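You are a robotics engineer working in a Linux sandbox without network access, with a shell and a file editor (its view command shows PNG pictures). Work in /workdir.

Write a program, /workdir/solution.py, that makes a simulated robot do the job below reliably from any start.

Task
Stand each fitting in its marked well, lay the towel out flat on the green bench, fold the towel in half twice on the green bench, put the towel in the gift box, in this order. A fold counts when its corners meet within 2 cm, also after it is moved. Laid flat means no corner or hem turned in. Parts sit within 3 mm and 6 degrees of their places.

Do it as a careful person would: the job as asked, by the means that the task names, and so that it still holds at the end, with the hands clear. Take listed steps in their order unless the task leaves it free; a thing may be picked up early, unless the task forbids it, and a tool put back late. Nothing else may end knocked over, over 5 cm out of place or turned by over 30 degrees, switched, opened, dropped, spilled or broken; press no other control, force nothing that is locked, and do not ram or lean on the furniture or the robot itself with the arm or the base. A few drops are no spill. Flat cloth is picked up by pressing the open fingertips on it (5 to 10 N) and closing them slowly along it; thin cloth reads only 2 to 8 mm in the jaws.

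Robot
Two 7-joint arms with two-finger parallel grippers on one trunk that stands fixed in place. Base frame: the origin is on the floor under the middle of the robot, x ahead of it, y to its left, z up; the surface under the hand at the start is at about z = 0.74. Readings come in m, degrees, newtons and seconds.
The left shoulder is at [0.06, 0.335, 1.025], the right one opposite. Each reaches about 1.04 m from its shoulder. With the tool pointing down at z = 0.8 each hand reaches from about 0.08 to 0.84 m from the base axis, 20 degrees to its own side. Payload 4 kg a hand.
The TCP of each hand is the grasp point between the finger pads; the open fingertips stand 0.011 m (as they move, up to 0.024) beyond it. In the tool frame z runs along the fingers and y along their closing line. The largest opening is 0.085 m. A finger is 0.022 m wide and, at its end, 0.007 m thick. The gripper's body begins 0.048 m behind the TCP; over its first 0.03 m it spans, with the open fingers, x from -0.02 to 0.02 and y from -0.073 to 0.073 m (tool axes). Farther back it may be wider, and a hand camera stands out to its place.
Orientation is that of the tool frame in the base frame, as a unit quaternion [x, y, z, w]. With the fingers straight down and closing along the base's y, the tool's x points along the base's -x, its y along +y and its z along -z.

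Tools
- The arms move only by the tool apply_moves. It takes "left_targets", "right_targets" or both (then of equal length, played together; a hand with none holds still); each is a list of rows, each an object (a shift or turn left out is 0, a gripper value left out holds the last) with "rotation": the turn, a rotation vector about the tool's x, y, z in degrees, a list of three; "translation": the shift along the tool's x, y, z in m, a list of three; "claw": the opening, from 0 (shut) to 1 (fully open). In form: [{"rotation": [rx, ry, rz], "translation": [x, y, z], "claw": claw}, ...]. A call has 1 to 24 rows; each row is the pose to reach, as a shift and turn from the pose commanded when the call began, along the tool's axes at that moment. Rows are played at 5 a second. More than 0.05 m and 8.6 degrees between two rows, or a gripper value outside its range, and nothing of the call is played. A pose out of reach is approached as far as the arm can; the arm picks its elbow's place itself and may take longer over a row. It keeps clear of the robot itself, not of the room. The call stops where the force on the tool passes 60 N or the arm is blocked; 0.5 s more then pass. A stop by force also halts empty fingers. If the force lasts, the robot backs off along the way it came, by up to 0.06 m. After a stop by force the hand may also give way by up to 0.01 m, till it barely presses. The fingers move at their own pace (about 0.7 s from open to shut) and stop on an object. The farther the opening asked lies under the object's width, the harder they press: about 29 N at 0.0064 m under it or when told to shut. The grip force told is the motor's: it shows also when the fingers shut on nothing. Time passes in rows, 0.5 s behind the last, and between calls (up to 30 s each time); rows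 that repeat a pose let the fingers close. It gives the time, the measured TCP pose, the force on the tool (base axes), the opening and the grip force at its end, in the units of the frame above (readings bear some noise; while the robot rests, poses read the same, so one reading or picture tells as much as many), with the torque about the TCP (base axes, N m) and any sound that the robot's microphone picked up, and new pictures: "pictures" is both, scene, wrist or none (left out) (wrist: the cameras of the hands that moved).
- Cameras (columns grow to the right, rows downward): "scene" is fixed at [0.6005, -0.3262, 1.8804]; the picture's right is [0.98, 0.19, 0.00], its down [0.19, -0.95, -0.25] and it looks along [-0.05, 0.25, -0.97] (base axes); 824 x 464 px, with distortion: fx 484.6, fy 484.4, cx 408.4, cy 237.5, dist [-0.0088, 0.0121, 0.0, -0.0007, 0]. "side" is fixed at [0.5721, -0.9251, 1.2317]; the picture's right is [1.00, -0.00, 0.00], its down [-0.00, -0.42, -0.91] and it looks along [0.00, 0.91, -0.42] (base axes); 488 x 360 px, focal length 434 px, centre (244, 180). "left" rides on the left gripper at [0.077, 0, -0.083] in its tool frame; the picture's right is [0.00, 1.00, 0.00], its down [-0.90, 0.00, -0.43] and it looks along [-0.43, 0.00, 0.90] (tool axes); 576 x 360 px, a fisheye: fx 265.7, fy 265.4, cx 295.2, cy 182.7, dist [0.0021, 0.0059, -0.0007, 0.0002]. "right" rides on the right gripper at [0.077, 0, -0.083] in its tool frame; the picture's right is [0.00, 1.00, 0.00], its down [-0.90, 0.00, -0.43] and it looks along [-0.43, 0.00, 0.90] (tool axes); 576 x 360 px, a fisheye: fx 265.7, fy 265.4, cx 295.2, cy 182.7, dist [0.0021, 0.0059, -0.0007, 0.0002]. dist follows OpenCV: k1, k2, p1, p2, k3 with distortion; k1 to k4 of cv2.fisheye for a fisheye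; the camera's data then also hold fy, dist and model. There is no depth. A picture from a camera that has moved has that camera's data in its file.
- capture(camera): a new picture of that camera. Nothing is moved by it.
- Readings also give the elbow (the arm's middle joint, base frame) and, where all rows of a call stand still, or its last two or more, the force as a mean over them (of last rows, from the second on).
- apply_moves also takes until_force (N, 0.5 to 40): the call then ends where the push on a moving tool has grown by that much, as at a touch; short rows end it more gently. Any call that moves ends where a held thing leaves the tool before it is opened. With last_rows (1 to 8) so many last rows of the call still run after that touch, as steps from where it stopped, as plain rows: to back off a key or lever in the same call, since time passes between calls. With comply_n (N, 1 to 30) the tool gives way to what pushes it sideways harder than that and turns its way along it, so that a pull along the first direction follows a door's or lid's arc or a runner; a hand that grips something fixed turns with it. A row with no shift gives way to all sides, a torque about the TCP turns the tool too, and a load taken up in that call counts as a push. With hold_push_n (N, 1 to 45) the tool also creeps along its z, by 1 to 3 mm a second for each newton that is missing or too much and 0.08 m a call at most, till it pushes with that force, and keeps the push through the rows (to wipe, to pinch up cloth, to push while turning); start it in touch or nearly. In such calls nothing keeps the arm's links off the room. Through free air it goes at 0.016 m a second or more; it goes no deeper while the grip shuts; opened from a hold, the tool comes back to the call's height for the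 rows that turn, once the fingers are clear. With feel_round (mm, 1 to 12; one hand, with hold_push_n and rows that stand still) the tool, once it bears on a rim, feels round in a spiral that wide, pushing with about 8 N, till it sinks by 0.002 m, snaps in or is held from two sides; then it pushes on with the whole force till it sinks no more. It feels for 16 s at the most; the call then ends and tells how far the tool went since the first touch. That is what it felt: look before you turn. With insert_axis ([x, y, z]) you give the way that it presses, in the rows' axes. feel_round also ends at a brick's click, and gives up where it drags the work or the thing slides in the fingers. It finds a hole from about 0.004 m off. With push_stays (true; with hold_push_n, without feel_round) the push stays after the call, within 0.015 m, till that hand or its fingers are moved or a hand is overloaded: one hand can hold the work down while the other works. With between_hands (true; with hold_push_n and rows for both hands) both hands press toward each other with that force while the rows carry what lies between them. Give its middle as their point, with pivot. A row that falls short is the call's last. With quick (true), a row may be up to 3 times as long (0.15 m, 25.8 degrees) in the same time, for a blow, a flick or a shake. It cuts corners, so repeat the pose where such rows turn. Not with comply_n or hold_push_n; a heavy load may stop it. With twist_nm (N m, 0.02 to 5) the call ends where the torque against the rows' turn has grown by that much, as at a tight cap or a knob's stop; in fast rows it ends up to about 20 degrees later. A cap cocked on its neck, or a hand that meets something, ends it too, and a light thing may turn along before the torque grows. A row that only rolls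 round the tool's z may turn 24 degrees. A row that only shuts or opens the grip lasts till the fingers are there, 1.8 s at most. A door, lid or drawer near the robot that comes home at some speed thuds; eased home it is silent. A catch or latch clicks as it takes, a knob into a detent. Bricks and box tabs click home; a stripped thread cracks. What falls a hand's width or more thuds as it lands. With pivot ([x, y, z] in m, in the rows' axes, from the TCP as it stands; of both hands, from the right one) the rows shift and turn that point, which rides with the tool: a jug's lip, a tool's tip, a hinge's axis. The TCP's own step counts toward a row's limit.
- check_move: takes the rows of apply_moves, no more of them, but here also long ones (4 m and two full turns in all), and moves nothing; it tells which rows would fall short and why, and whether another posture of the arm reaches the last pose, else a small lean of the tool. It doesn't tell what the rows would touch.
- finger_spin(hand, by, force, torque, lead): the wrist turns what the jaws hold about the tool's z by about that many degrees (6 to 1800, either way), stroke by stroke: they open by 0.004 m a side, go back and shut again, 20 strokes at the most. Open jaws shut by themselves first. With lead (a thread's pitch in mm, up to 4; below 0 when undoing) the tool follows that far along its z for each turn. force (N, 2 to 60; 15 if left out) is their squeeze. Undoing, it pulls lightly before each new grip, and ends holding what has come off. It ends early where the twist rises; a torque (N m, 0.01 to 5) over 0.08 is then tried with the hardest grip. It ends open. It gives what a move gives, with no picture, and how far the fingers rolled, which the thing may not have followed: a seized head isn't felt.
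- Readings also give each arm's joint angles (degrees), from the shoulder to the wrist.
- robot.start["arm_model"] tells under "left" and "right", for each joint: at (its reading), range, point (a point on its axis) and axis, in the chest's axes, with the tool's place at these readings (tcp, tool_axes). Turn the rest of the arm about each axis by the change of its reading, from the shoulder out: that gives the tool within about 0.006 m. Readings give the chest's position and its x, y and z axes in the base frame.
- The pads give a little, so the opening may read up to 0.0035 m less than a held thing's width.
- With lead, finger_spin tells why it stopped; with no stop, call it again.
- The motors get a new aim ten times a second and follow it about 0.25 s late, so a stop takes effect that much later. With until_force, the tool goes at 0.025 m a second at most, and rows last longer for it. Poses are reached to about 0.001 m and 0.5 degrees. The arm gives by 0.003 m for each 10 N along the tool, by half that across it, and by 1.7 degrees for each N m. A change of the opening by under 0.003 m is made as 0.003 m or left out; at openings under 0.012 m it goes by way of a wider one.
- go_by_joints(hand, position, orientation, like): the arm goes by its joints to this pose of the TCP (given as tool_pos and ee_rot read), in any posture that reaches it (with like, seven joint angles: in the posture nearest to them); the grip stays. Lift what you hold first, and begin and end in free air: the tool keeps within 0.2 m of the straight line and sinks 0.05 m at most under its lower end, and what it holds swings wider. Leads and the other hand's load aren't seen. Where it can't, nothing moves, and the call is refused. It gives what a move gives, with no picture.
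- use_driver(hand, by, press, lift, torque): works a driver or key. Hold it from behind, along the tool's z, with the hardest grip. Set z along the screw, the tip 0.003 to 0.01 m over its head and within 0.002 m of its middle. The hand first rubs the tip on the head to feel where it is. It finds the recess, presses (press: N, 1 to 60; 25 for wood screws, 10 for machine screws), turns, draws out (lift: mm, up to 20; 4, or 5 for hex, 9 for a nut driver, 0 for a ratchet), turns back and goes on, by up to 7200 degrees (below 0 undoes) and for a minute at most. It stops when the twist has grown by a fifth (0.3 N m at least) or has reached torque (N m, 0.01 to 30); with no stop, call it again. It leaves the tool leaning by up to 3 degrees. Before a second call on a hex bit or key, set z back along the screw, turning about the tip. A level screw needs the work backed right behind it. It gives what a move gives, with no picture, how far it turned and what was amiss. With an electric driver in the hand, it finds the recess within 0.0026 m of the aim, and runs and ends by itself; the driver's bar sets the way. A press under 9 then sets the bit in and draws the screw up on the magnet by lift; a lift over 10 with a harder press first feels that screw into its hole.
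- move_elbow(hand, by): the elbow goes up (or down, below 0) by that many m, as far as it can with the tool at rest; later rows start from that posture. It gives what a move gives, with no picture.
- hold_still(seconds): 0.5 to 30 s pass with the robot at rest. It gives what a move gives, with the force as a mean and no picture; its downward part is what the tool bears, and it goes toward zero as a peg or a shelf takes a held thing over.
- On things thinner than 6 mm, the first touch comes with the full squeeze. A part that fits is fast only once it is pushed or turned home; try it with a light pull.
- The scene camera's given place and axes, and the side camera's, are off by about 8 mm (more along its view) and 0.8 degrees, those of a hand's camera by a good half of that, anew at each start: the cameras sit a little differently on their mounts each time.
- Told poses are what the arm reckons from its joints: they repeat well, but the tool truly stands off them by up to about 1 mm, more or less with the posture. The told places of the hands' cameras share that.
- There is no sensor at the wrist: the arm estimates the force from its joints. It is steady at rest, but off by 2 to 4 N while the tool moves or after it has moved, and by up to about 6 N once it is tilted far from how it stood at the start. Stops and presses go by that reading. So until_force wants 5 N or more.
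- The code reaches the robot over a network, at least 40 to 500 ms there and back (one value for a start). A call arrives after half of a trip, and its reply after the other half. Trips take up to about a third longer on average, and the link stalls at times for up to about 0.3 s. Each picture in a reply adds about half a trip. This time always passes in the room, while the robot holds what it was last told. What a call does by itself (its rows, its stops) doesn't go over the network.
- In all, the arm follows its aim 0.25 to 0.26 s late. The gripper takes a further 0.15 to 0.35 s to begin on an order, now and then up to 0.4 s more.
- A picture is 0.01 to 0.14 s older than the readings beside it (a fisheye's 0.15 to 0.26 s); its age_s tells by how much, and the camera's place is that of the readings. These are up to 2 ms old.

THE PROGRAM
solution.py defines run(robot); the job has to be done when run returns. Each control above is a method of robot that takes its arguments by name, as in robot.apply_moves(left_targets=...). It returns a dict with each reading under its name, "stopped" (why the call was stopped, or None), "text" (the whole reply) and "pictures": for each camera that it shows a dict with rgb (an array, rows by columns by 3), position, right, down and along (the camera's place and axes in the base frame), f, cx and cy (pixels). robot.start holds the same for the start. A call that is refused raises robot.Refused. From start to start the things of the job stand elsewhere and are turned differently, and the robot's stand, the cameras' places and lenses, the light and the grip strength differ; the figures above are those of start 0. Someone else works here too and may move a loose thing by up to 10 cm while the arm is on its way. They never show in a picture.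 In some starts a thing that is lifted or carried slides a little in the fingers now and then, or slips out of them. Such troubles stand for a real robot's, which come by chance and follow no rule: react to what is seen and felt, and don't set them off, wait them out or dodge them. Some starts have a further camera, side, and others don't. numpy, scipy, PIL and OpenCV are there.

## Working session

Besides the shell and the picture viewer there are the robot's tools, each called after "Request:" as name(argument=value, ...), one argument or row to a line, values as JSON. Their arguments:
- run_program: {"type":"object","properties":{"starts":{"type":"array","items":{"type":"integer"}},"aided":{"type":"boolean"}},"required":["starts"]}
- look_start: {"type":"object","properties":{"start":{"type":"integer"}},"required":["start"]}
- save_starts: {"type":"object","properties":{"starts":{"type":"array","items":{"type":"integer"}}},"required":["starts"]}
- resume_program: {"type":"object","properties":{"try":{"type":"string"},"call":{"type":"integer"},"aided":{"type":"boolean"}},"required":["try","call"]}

Start 0 reads:
clock: 0.0
left_tool_pos: [0.4297, 0.1616, 1.0671]
left_ee_rot: [0.0, 1.0, -0.001, -0.001]
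left_ft_force: [0.0, 0.0, 0.0]
left_moment: [0.0, 0.0, 0.0]
left_width: 0.0852
left_grip_force: 0.1
left_joint angles: [-0.8, 16.4, -33.7, 86.2, 9.0, 80.2, 146.7]
left_elbow: [0.1749, 0.338, 1.429]
right_tool_pos: [0.4281, -0.1674, 1.0775]
right_ee_rot: [-0.001, 1.0, 0.0, 0.0]
right_ft_force: [0.0, 0.0, 0.0]
right_moment: [0.0, 0.0, 0.0]
right_width: 0.0852
right_grip_force: 0.2
right_joint angles: [-10.5, 18.0, -47.1, 85.2, 13.2, 82.4, 143.1]
right_elbow: [0.183, -0.3601, 1.426]
chest position: [-0.0001, 0.0001, 1.0248]
chest axes: [[1.0, 0.0004, 0.0], [-0.0004, 1.0, 0.0], [0.0, 0.0, 1.0]]
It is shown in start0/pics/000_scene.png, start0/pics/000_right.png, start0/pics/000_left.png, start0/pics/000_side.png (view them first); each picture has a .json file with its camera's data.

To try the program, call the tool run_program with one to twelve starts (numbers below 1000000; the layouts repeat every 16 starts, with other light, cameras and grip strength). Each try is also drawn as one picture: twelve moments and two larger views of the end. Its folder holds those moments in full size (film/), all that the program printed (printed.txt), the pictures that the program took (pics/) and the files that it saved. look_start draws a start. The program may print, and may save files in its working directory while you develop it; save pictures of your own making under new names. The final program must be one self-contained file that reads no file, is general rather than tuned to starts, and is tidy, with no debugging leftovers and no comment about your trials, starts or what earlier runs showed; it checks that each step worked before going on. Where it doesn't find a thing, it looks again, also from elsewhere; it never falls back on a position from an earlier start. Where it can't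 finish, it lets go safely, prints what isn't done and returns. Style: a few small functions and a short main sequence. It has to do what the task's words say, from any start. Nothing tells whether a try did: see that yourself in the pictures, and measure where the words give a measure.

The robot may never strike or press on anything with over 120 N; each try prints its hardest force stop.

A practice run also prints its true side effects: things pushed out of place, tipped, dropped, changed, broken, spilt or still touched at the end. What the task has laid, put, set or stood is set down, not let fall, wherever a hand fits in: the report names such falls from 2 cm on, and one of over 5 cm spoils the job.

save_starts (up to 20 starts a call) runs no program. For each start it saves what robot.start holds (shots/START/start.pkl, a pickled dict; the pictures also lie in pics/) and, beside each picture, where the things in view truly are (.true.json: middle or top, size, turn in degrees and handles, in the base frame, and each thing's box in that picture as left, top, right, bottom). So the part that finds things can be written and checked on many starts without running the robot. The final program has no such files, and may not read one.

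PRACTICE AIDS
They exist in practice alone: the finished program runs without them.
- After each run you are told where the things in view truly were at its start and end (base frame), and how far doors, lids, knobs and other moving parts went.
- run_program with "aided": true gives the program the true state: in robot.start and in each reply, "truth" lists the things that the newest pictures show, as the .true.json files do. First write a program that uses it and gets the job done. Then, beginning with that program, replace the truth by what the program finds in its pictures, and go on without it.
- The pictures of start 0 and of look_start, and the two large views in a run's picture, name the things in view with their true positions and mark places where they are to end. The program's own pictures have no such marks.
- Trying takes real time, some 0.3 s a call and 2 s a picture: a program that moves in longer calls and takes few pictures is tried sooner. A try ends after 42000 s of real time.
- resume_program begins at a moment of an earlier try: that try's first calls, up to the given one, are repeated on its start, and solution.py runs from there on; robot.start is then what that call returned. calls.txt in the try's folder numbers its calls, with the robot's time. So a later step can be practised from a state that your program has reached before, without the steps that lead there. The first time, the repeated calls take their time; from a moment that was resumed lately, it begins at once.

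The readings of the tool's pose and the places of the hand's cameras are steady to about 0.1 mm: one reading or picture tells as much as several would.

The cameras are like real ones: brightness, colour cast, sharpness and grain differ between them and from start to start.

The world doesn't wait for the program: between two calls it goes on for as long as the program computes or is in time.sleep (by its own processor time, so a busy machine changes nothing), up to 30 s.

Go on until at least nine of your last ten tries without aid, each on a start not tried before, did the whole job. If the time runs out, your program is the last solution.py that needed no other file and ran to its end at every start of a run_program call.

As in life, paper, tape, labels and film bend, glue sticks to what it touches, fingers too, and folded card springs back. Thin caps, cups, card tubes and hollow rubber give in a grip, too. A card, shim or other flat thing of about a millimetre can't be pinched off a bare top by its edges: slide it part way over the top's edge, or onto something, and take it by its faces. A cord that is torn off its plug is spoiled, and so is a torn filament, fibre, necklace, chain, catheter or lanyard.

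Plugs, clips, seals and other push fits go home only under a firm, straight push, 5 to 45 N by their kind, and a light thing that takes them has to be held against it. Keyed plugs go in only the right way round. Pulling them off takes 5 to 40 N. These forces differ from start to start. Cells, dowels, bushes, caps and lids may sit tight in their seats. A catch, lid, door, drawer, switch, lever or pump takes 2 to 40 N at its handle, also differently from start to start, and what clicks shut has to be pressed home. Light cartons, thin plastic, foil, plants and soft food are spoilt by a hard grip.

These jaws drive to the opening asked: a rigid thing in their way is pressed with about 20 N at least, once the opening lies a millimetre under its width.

```bash
cd /workdir; ls -laR . | head -50; cat start0/pics/*.json; nproc; free -g; python3 -c "import cv2, scipy, numpy; print(cv2.__version__, scipy.__version__, numpy.__version__)"
```

```text
.:
total 16
drwxr-xr-x  4 agent agent 4096 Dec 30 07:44 .
drwxr-xr-x 22 root  root  4096 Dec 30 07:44 ..
drwxr-xr-x  2 agent agent 4096 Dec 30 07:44 pics
drwxr-xr-x  3 agent agent 4096 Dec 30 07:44 start0

./pics:
total 8
drwxr-xr-x 2 agent agent 4096 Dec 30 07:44 .
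drwxr-xr-x 4 agent agent 4096 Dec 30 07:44 ..

./start0:
total 12
drwxr-xr-x 3 agent agent 4096 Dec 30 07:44 .
drwxr-xr-x 4 agent agent 4096 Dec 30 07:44 ..
drwxr-xr-x 2 agent agent 4096 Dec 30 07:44 pics

./start0/pics:
total 1288
drwxr-xr-x 2 agent agent   4096 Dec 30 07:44 .
drwxr-xr-x 3 agent agent   4096 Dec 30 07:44 ..
-rw-r--r-- 1 agent agent    272 Jan  1  1970 000_left.json
-rw-r--r-- 1 agent agent 271106 Jan  1  1970 000_left.png
-rw-r--r-- 1 agent agent    269 Jan  1  1970 000_right.json
-rw-r--r-- 1 agent agent 283407 Jan  1  1970 000_right.png
-rw-r--r-- 1 agent agent    273 Jan  1  1970 000_scene.json
-rw-r--r-- 1 agent agent 473446 Jan  1  1970 000_scene.png
-rw-r--r-- 1 agent agent    196 Jan  1  1970 000_side.json
-rw-r--r-- 1 agent agent 254989 Jan  1  1970 000_side.png
{"position": [0.353, 0.1617, 1.1502], "right": [-0.0004, 1.0, -0.0021], "down": [0.9034, 0.0012, 0.4286], "along": [0.4286, -0.0017, -0.9034], "f": 265.7, "cx": 295.2, "cy": 182.7, "fy": 265.4, "dist": [0.0021, 0.0059, -0.0007, 0.0002], "model": "fisheye", "age_s": 0.157}{"position": [0.351, -0.1675, 1.16], "right": [-0.0014, 1.0, 0.0002], "down": [0.9026, 0.0013, 0.4306], "along": [0.4306, 0.0008, -0.9026], "f": 265.7, "cx": 295.2, "cy": 182.7, "fy": 265.4, "dist": [0.0021, 0.0059, -0.0007, 0.0002], "model": "fisheye", "age_s": 0.223}{"position": [0.6005, -0.3262, 1.8804], "right": [0.9815, 0.1913, 0.0], "down": [0.1851, -0.9499, -0.252], "along": [-0.0482, 0.2473, -0.9677], "f": 484.6, "cx": 408.4, "cy": 237.5, "fy": 484.4, "dist": [-0.0088, 0.0121, 0.0, -0.0007, 0], "model": "radial", "age_s": 0.079}{"position": [0.5721, -0.9251, 1.2317], "right": [1.0, -0.0019, 0.0], "down": [-0.0008, -0.4218, -0.9067], "along": [0.0017, 0.9067, -0.4218], "f": 433.7, "cx": 244.0, "cy": 180.0, "age_s":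 0.075}2
               total        used        free      shared  buff/cache   available
Mem:               3           0           3           0           0           3
Swap:              0           0           0
4.12.0 1.16.1 2.3.5
```

View /workdir/start0/pics/000_scene.png

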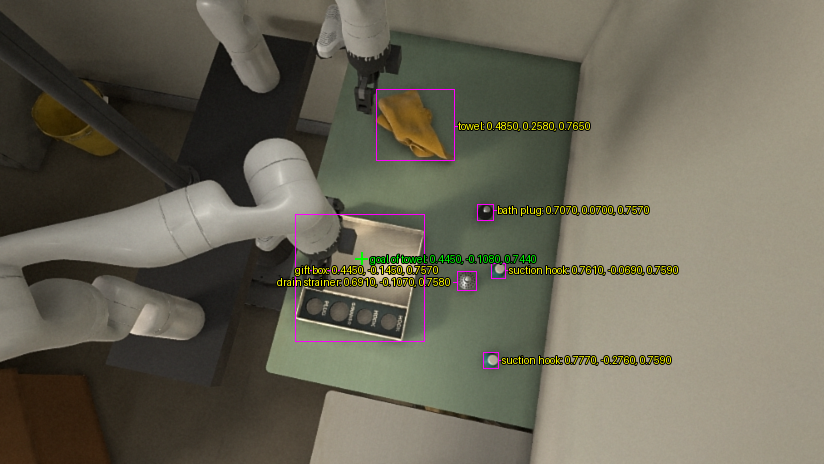

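View /workdir/start0/pics/000_right.png

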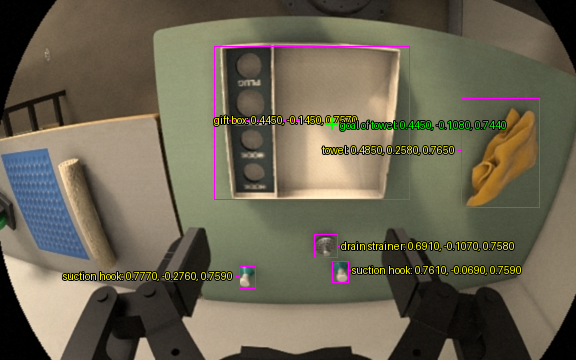

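View /workdir/start0/pics/000_left.png

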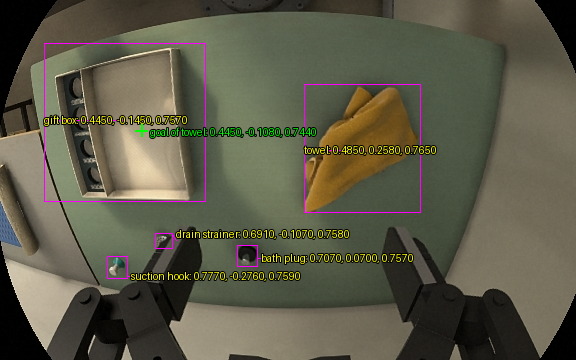

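View /workdir/start0/pics/000_side.png

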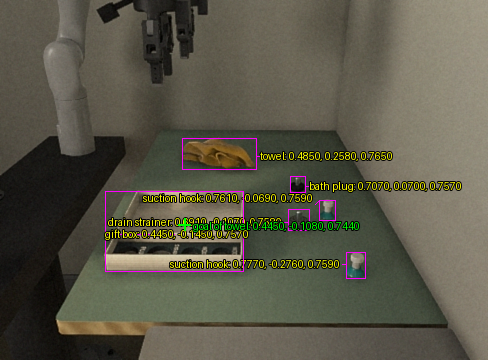

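Request:
save_starts(
  starts=[0,1,2,3,4,5,6,7,8,9,10,11,12,13,14,15],
)

```text
shots/0: start.pkl, pics/000_scene.true.json, pics/000_right.true.json, pics/000_left.true.json, pics/000_side.true.json
shots/1: start.pkl, pics/000_scene.true.json, pics/000_right.true.json, pics/000_left.true.json, pics/000_side.true.json
shots/2: start.pkl, pics/000_scene.true.json, pics/000_right.true.json, pics/000_left.true.json, pics/000_side.true.json
shots/3: start.pkl, pics/000_scene.true.json, pics/000_right.true.json, pics/000_left.true.json, pics/000_side.true.json
shots/4: start.pkl, pics/000_scene.true.json, pics/000_right.true.json, pics/000_left.true.json, pics/000_side.true.json
shots/5: start.pkl, pics/000_scene.true.json, pics/000_right.true.json, pics/000_left.true.json, pics/000_side.true.json
shots/6: start.pkl, pics/000_scene.true.json, pics/000_right.true.json, pics/000_left.true.json, pics/000_side.true.json
shots/7: start.pkl, pics/000_scene.true.json, pics/000_right.true.json, pics/000_left.true.json, pics/000_side.true.json
shots/8: start.pkl, pics/000_scene.true.json, pics/000_right.true.json, pics/000_left.true.json, pics/000_side.true.json
shots/9: start.pkl, pics/000_scene.true.json, pics/000_right.true.json, pics/000_left.true.json, pics/000_side.true.json
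shots/10: start.pkl, pics/000_scene.true.json, pics/000_right.true.json, pics/000_left.true.json, pics/000_side.true.json
shots/11: start.pkl, pics/000_scene.true.json, pics/000_right.true.json, pics/000_left.true.json, pics/000_side.true.json
shots/12: start.pkl, pics/000_scene.true.json, pics/000_right.true.json, pics/000_left.true.json, pics/000_side.true.json
shots/13: start.pkl, pics/000_scene.true.json, pics/000_right.true.json, pics/000_left.true.json, pics/000_side.true.json
shots/14: start.pkl, pics/000_scene.true.json, pics/000_right.true.json, pics/000_left.true.json, pics/000_side.true.json
shots/15: start.pkl, pics/000_scene.true.json, pics/000_right.true.json, pics/000_left.true.json, pics/000_side.true.json
```

```bash
cd /workdir; ls shots/0 shots/0/pics; cat shots/0/pics/000_scene.true.json; echo; python3 -c "
import pickle
s=pickle.load(open('shots/0/start.pkl','rb'))
for k,v in s.items():
    if k=='pictures':
        for c,p in v.items(): print(c,{a:(b if a!='rgb' else b.shape) for a,b in p.items()})
    else: print(k,repr(v))
"
```

```text
shots/0:
pics
start.pkl

shots/0/pics:
000_left.json
000_left.png
000_left.true.json
000_right.json
000_right.png
000_right.true.json
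000_scene.json
000_scene.png
000_scene.true.json
000_side.json
000_side.png
000_side.true.json
{"time_s": 0.0, "things": [{"name": "bath plug", "centre": [0.707, 0.07, 0.757], "size": [0.038, 0.038, 0.034], "yaw": -26.0, "tilt": 0, "foot_top_z": [0.74, 0.774], "box": [477, 204, 493, 220]}, {"name": "drain strainer", "centre": [0.691, -0.107, 0.758], "size": [0.044, 0.044, 0.036], "yaw": 112.0, "tilt": 0, "foot_top_z": [0.74, 0.776], "box": [457, 271, 476, 290]}, {"name": "suction hook", "centre": [0.777, -0.276, 0.759], "size": [0.035, 0.035, 0.038], "yaw": -121.0, "tilt": 0, "foot_top_z": [0.74, 0.778], "box": [483, 352, 498, 368]}, {"name": "suction hook", "centre": [0.761, -0.069, 0.759], "size": [0.035, 0.035, 0.038], "yaw": 162.0, "tilt": 0, "foot_top_z": [0.74, 0.778], "box": [491, 263, 505, 278]}, {"name": "towel", "centre": [0.485, 0.258, 0.765], "corners": [[0.387, 0.316, 0.758], [0.51, 0.184, 0.759], [0.605, 0.2, 0.746], [0.466, 0.373, 0.743]], "top_z": 0.806, "own_corners": [[0.466, 0.373, 0.743], [0.498, 0.294, 0.743], [0.605, 0.2, 0.746], [0.473, 0.363, 0.761]], "lies_open": 0.2, "box": [376, 89, 454, 160]}, {"name": "green bench", "top": [0.585, 0.07, 0.74], "size": [0.93, 0.6], "yaw": -90.0}, {"name": "gift box", "top": [0.445, -0.108, 0.744], "size": [0.179, 0.242], "yaw": -90.0}, {"name": "gift box", "centre": [0.445, -0.145, 0.757], "size": [0.262, 0.25, 0.035], "yaw": -90.0, "tilt": 0, "foot_top_z": [0.74, 0.775], "box": [295, 214, 424, 341]}]}
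stopped None
text 'clock: 0.0\nleft_tool_pos: [0.4297, 0.1616, 1.0671]\nleft_ee_rot: [0.0, 1.0, -0.001, -0.001]\nleft_ft_force: [0.0, 0.0, 0.0]\nleft_moment: [0.0, 0.0, 0.0]\nleft_width: 0.0852\nleft_grip_force: 0.1\nleft_joint angles: [-0.8, 16.4, -33.7, 86.2, 9.0, 80.2, 146.7]\nleft_elbow: [0.1749, 0.338, 1.429]\nright_tool_pos: [0.4281, -0.1674, 1.0775]\nright_ee_rot: [-0.001, 1.0, 0.0, 0.0]\nright_ft_force: [0.0, 0.0, 0.0]\nright_moment: [0.0, 0.0, 0.0]\nright_width: 0.0852\nright_grip_force: 0.2\nright_joint angles: [-10.5, 18.0, -47.1, 85.2, 13.2, 82.4, 143.1]\nright_elbow: [0.183, -0.3601, 1.426]\nchest position: [-0.0001, 0.0001, 1.0248]\nchest axes: [[1.0, 0.0004, 0.0], [-0.0004, 1.0, 0.0], [0.0, 0.0, 1.0]]'
clock 0.0
left_tool_pos [0.4297, 0.1616, 1.0671]
left_ee_rot [0.0, 1.0, -0.001, -0.001]
left_ft_force [0.0, 0.0, 0.0]
left_moment [0.0, 0.0, 0.0]
left_width 0.0852
left_grip_force 0.1
left_joint angles [-0.8, 16.4, -33.7, 86.2, 9.0, 80.2, 146.7]
left_elbow [0.1749, 0.338, 1.429]
right_tool_pos [0.4281, -0.1674, 1.0775]
right_ee_rot [-0.001, 1.0, 0.0, 0.0]
right_ft_force [0.0, 0.0, 0.0]
right_moment [0.0, 0.0, 0.0]
right_width 0.0852
right_grip_force 0.2
right_joint angles [-10.5, 18.0, -47.1, 85.2, 13.2, 82.4, 143.1]
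right_elbow [0.183, -0.3601, 1.426]
chest position [-0.0001, 0.0001, 1.0248]
chest axes [[1.0, 0.0004, 0.0], [-0.0004, 1.0, 0.0], [0.0, 0.0, 1.0]]
scene {'position': array([ 0.6005, -0.3262,  1.8804]), 'right': array([0.9815, 0.1913, 0.    ]), 'down': array([ 0.1851, -0.9499, -0.252 ]), 'along': array([-0.0482,  0.2473, -0.9677]), 'f': 484.6, 'cx': 408.4, 'cy': 237.5, 'fy': 484.4, 'dist': array([-0.0088,  0.0121,  0.    , -0.0007,  0.    ]), 'model': 'radial', 'age_s': 0.079, 'rgb': (464, 824, 3)}
right {'position': array([ 0.351 , -0.1675,  1.16  ]), 'right': array([-1.4e-03,  1.0e+00,  2.0e-04]), 'down': array([0.9026, 0.0013, 0.4306]), 'along': array([ 4.306e-01,  8.000e-04, -9.026e-01]), 'f': 265.7, 'cx': 295.2, 'cy': 182.7, 'fy': 265.4, 'dist': array([ 0.0021,  0.0059, -0.0007,  0.0002]), 'model': 'fisheye', 'age_s': 0.223, 'rgb': (360, 576, 3)}
left {'position': array([0.353 , 0.1617, 1.1502]), 'right': array([-4.0e-04,  1.0e+00, -2.1e-03]), 'down': array([0.9034, 0.0012, 0.4286]), 'along': array([ 0.4286, -0.0017, -0.9034]), 'f': 265.7, 'cx': 295.2, 'cy': 182.7, 'fy': 265.4, 'dist': array([ 0.0021,  0.0059, -0.0007,  0.0002]), 'model': 'fisheye', 'age_s': 0.157, 'rgb': (360, 576, 3)}
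side {'position': array([ 0.5721, -0.9251,  1.2317]), 'right': array([ 1.    , -0.0019,  0.    ]), 'down': array([-8.000e-04, -4.218e-01, -9.067e-01]), 'along': array([ 0.0017,  0.9067, -0.4218]), 'f': 433.7, 'cx': 244.0, 'cy': 180.0, 'age_s': 0.075, 'rgb': (360, 488, 3)}
arm_model {'left': {'at': [-0.79, 16.4, -33.72, 86.21, 9.04, 80.2, 146.66], 'range': [[-175.0, 175.0], [-126.0, 126.0], [-175.0, 175.0], [2.0, 145.0], [-175.0, 175.0], [-117.0, 117.0], [-175.0, 175.0]], 'point': [[0.06, 0.33, -0.1284], [0.0599, 0.3354, 0.0], [0.1192, 0.3426, 0.2018], [0.1753, 0.338, 0.4046], [0.3434, 0.2196, 0.37], [0.4305, 0.162, 0.3519], [0.4301, 0.1616, 0.1845]], 'axis': [[0.0, 0.0, -1.0], [-0.0139, 0.9999, 0.0], [0.2824, 0.0039, 0.9593], [0.5209, 0.8391, -0.1567], [0.8225, -0.5425, -0.1709], [0.5503, 0.8349, -0.002], [-0.0017, -0.0013, -1.0]], 'slides': [False, False, False, False, False, False, False], 'tcp': [0.4298, 0.1615, 0.0424], 'tool_axes': [[-1.0, 0.0009, 0.0017], [0.0009, 1.0, -0.0013], [-0.0017, -0.0013, -1.0]]}, 'right': {'at': [-10.47, 18.04, -47.05, 85.18, 13.21, 82.45, 143.14], 'range': [[-175.0, 175.0], [-126.0, 126.0], [-175.0, 175.0], [2.0, 145.0], [-175.0, 175.0], [-117.0, 117.0], [-175.0, 175.0]], 'point': [[0.06, -0.33, -0.1284], [0.059, -0.3353, 0.0], [0.1219, -0.3534, 0.2], [0.1824, -0.3602, 0.4015], [0.3441, -0.231, 0.3758], [0.428, -0.1678, 0.362], [0.4281, -0.1676, 0.1945]], 'axis': [[0.0, 0.0, 1.0], [0.1817, 0.9833, 0.0], [-0.3046, 0.0563, -0.9508], [-0.5606, 0.7965, 0.2267], [-0.7929, -0.5952, 0.1303], [-0.6003, 0.7998, 0.0002], [-0.0008, -0.0009, 1.0]], 'slides': [False, False, False, False, False, False, False], 'tcp': [0.4282, -0.1674, 0.0525], 'tool_axes': [[-1.0, -0.0006, -0.0008], [-0.0006, 1.0, 0.0009], [0.0008, 0.0009, -1.0]]}}
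```

```bash
cd /workdir; python3 -c "
import json,pickle,numpy as np
for i in range(16):
    s=pickle.load(open(f'shots/{i}/start.pkl','rb'))
    print('==',i,s['left_tool_pos'],s['right_tool_pos'],s['chest position'],[k for k in s if isinstance(s[k],dict)], s['scene']['position'], s['scene']['rgb'].shape, s['left']['rgb'].shape, s['left']['f'], s['left'].get('model'))
    seen=set()
    for c in ['scene','left','right']:
      for t in json.load(open(f'shots/{i}/pics/000_{c}.true.json'))['things']:
        t.pop('box',None)
        k=json.dumps(t)
        if k in seen: continue
        seen.add(k); print('  ',t['name'],*[f'{v}' for a,v in t.items() if a not in('name','corners','tilt')])
"
python3 -c "
import cv2,numpy as np
for g in range(2):
    ims=[cv2.imread(f'/workdir/shots/{i}/pics/000_scene.png') for i in range(g*8,g*8+8)]
    ims=[cv2.resize(i,(824,464)) for i in ims]
    cv2.imwrite(f'/tmp/m{g}.png',np.vstack([np.hstack(ims[j:j+2]) for j in range(0,8,2)]))
"
```

```text
Traceback (most recent call last):
  File "<string>", line 5, in <module>
    print('==',i,s['left_tool_pos'],s['right_tool_pos'],s['chest position'],[k for k in s if isinstance(s[k],dict)], s['scene']['position'], s['scene']['rgb'].shape, s['left']['rgb'].shape, s['left']['f'], s['left'].get('model'))
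                                                                                                                     ~^^^^^^^^^
KeyError: 'scene'
```

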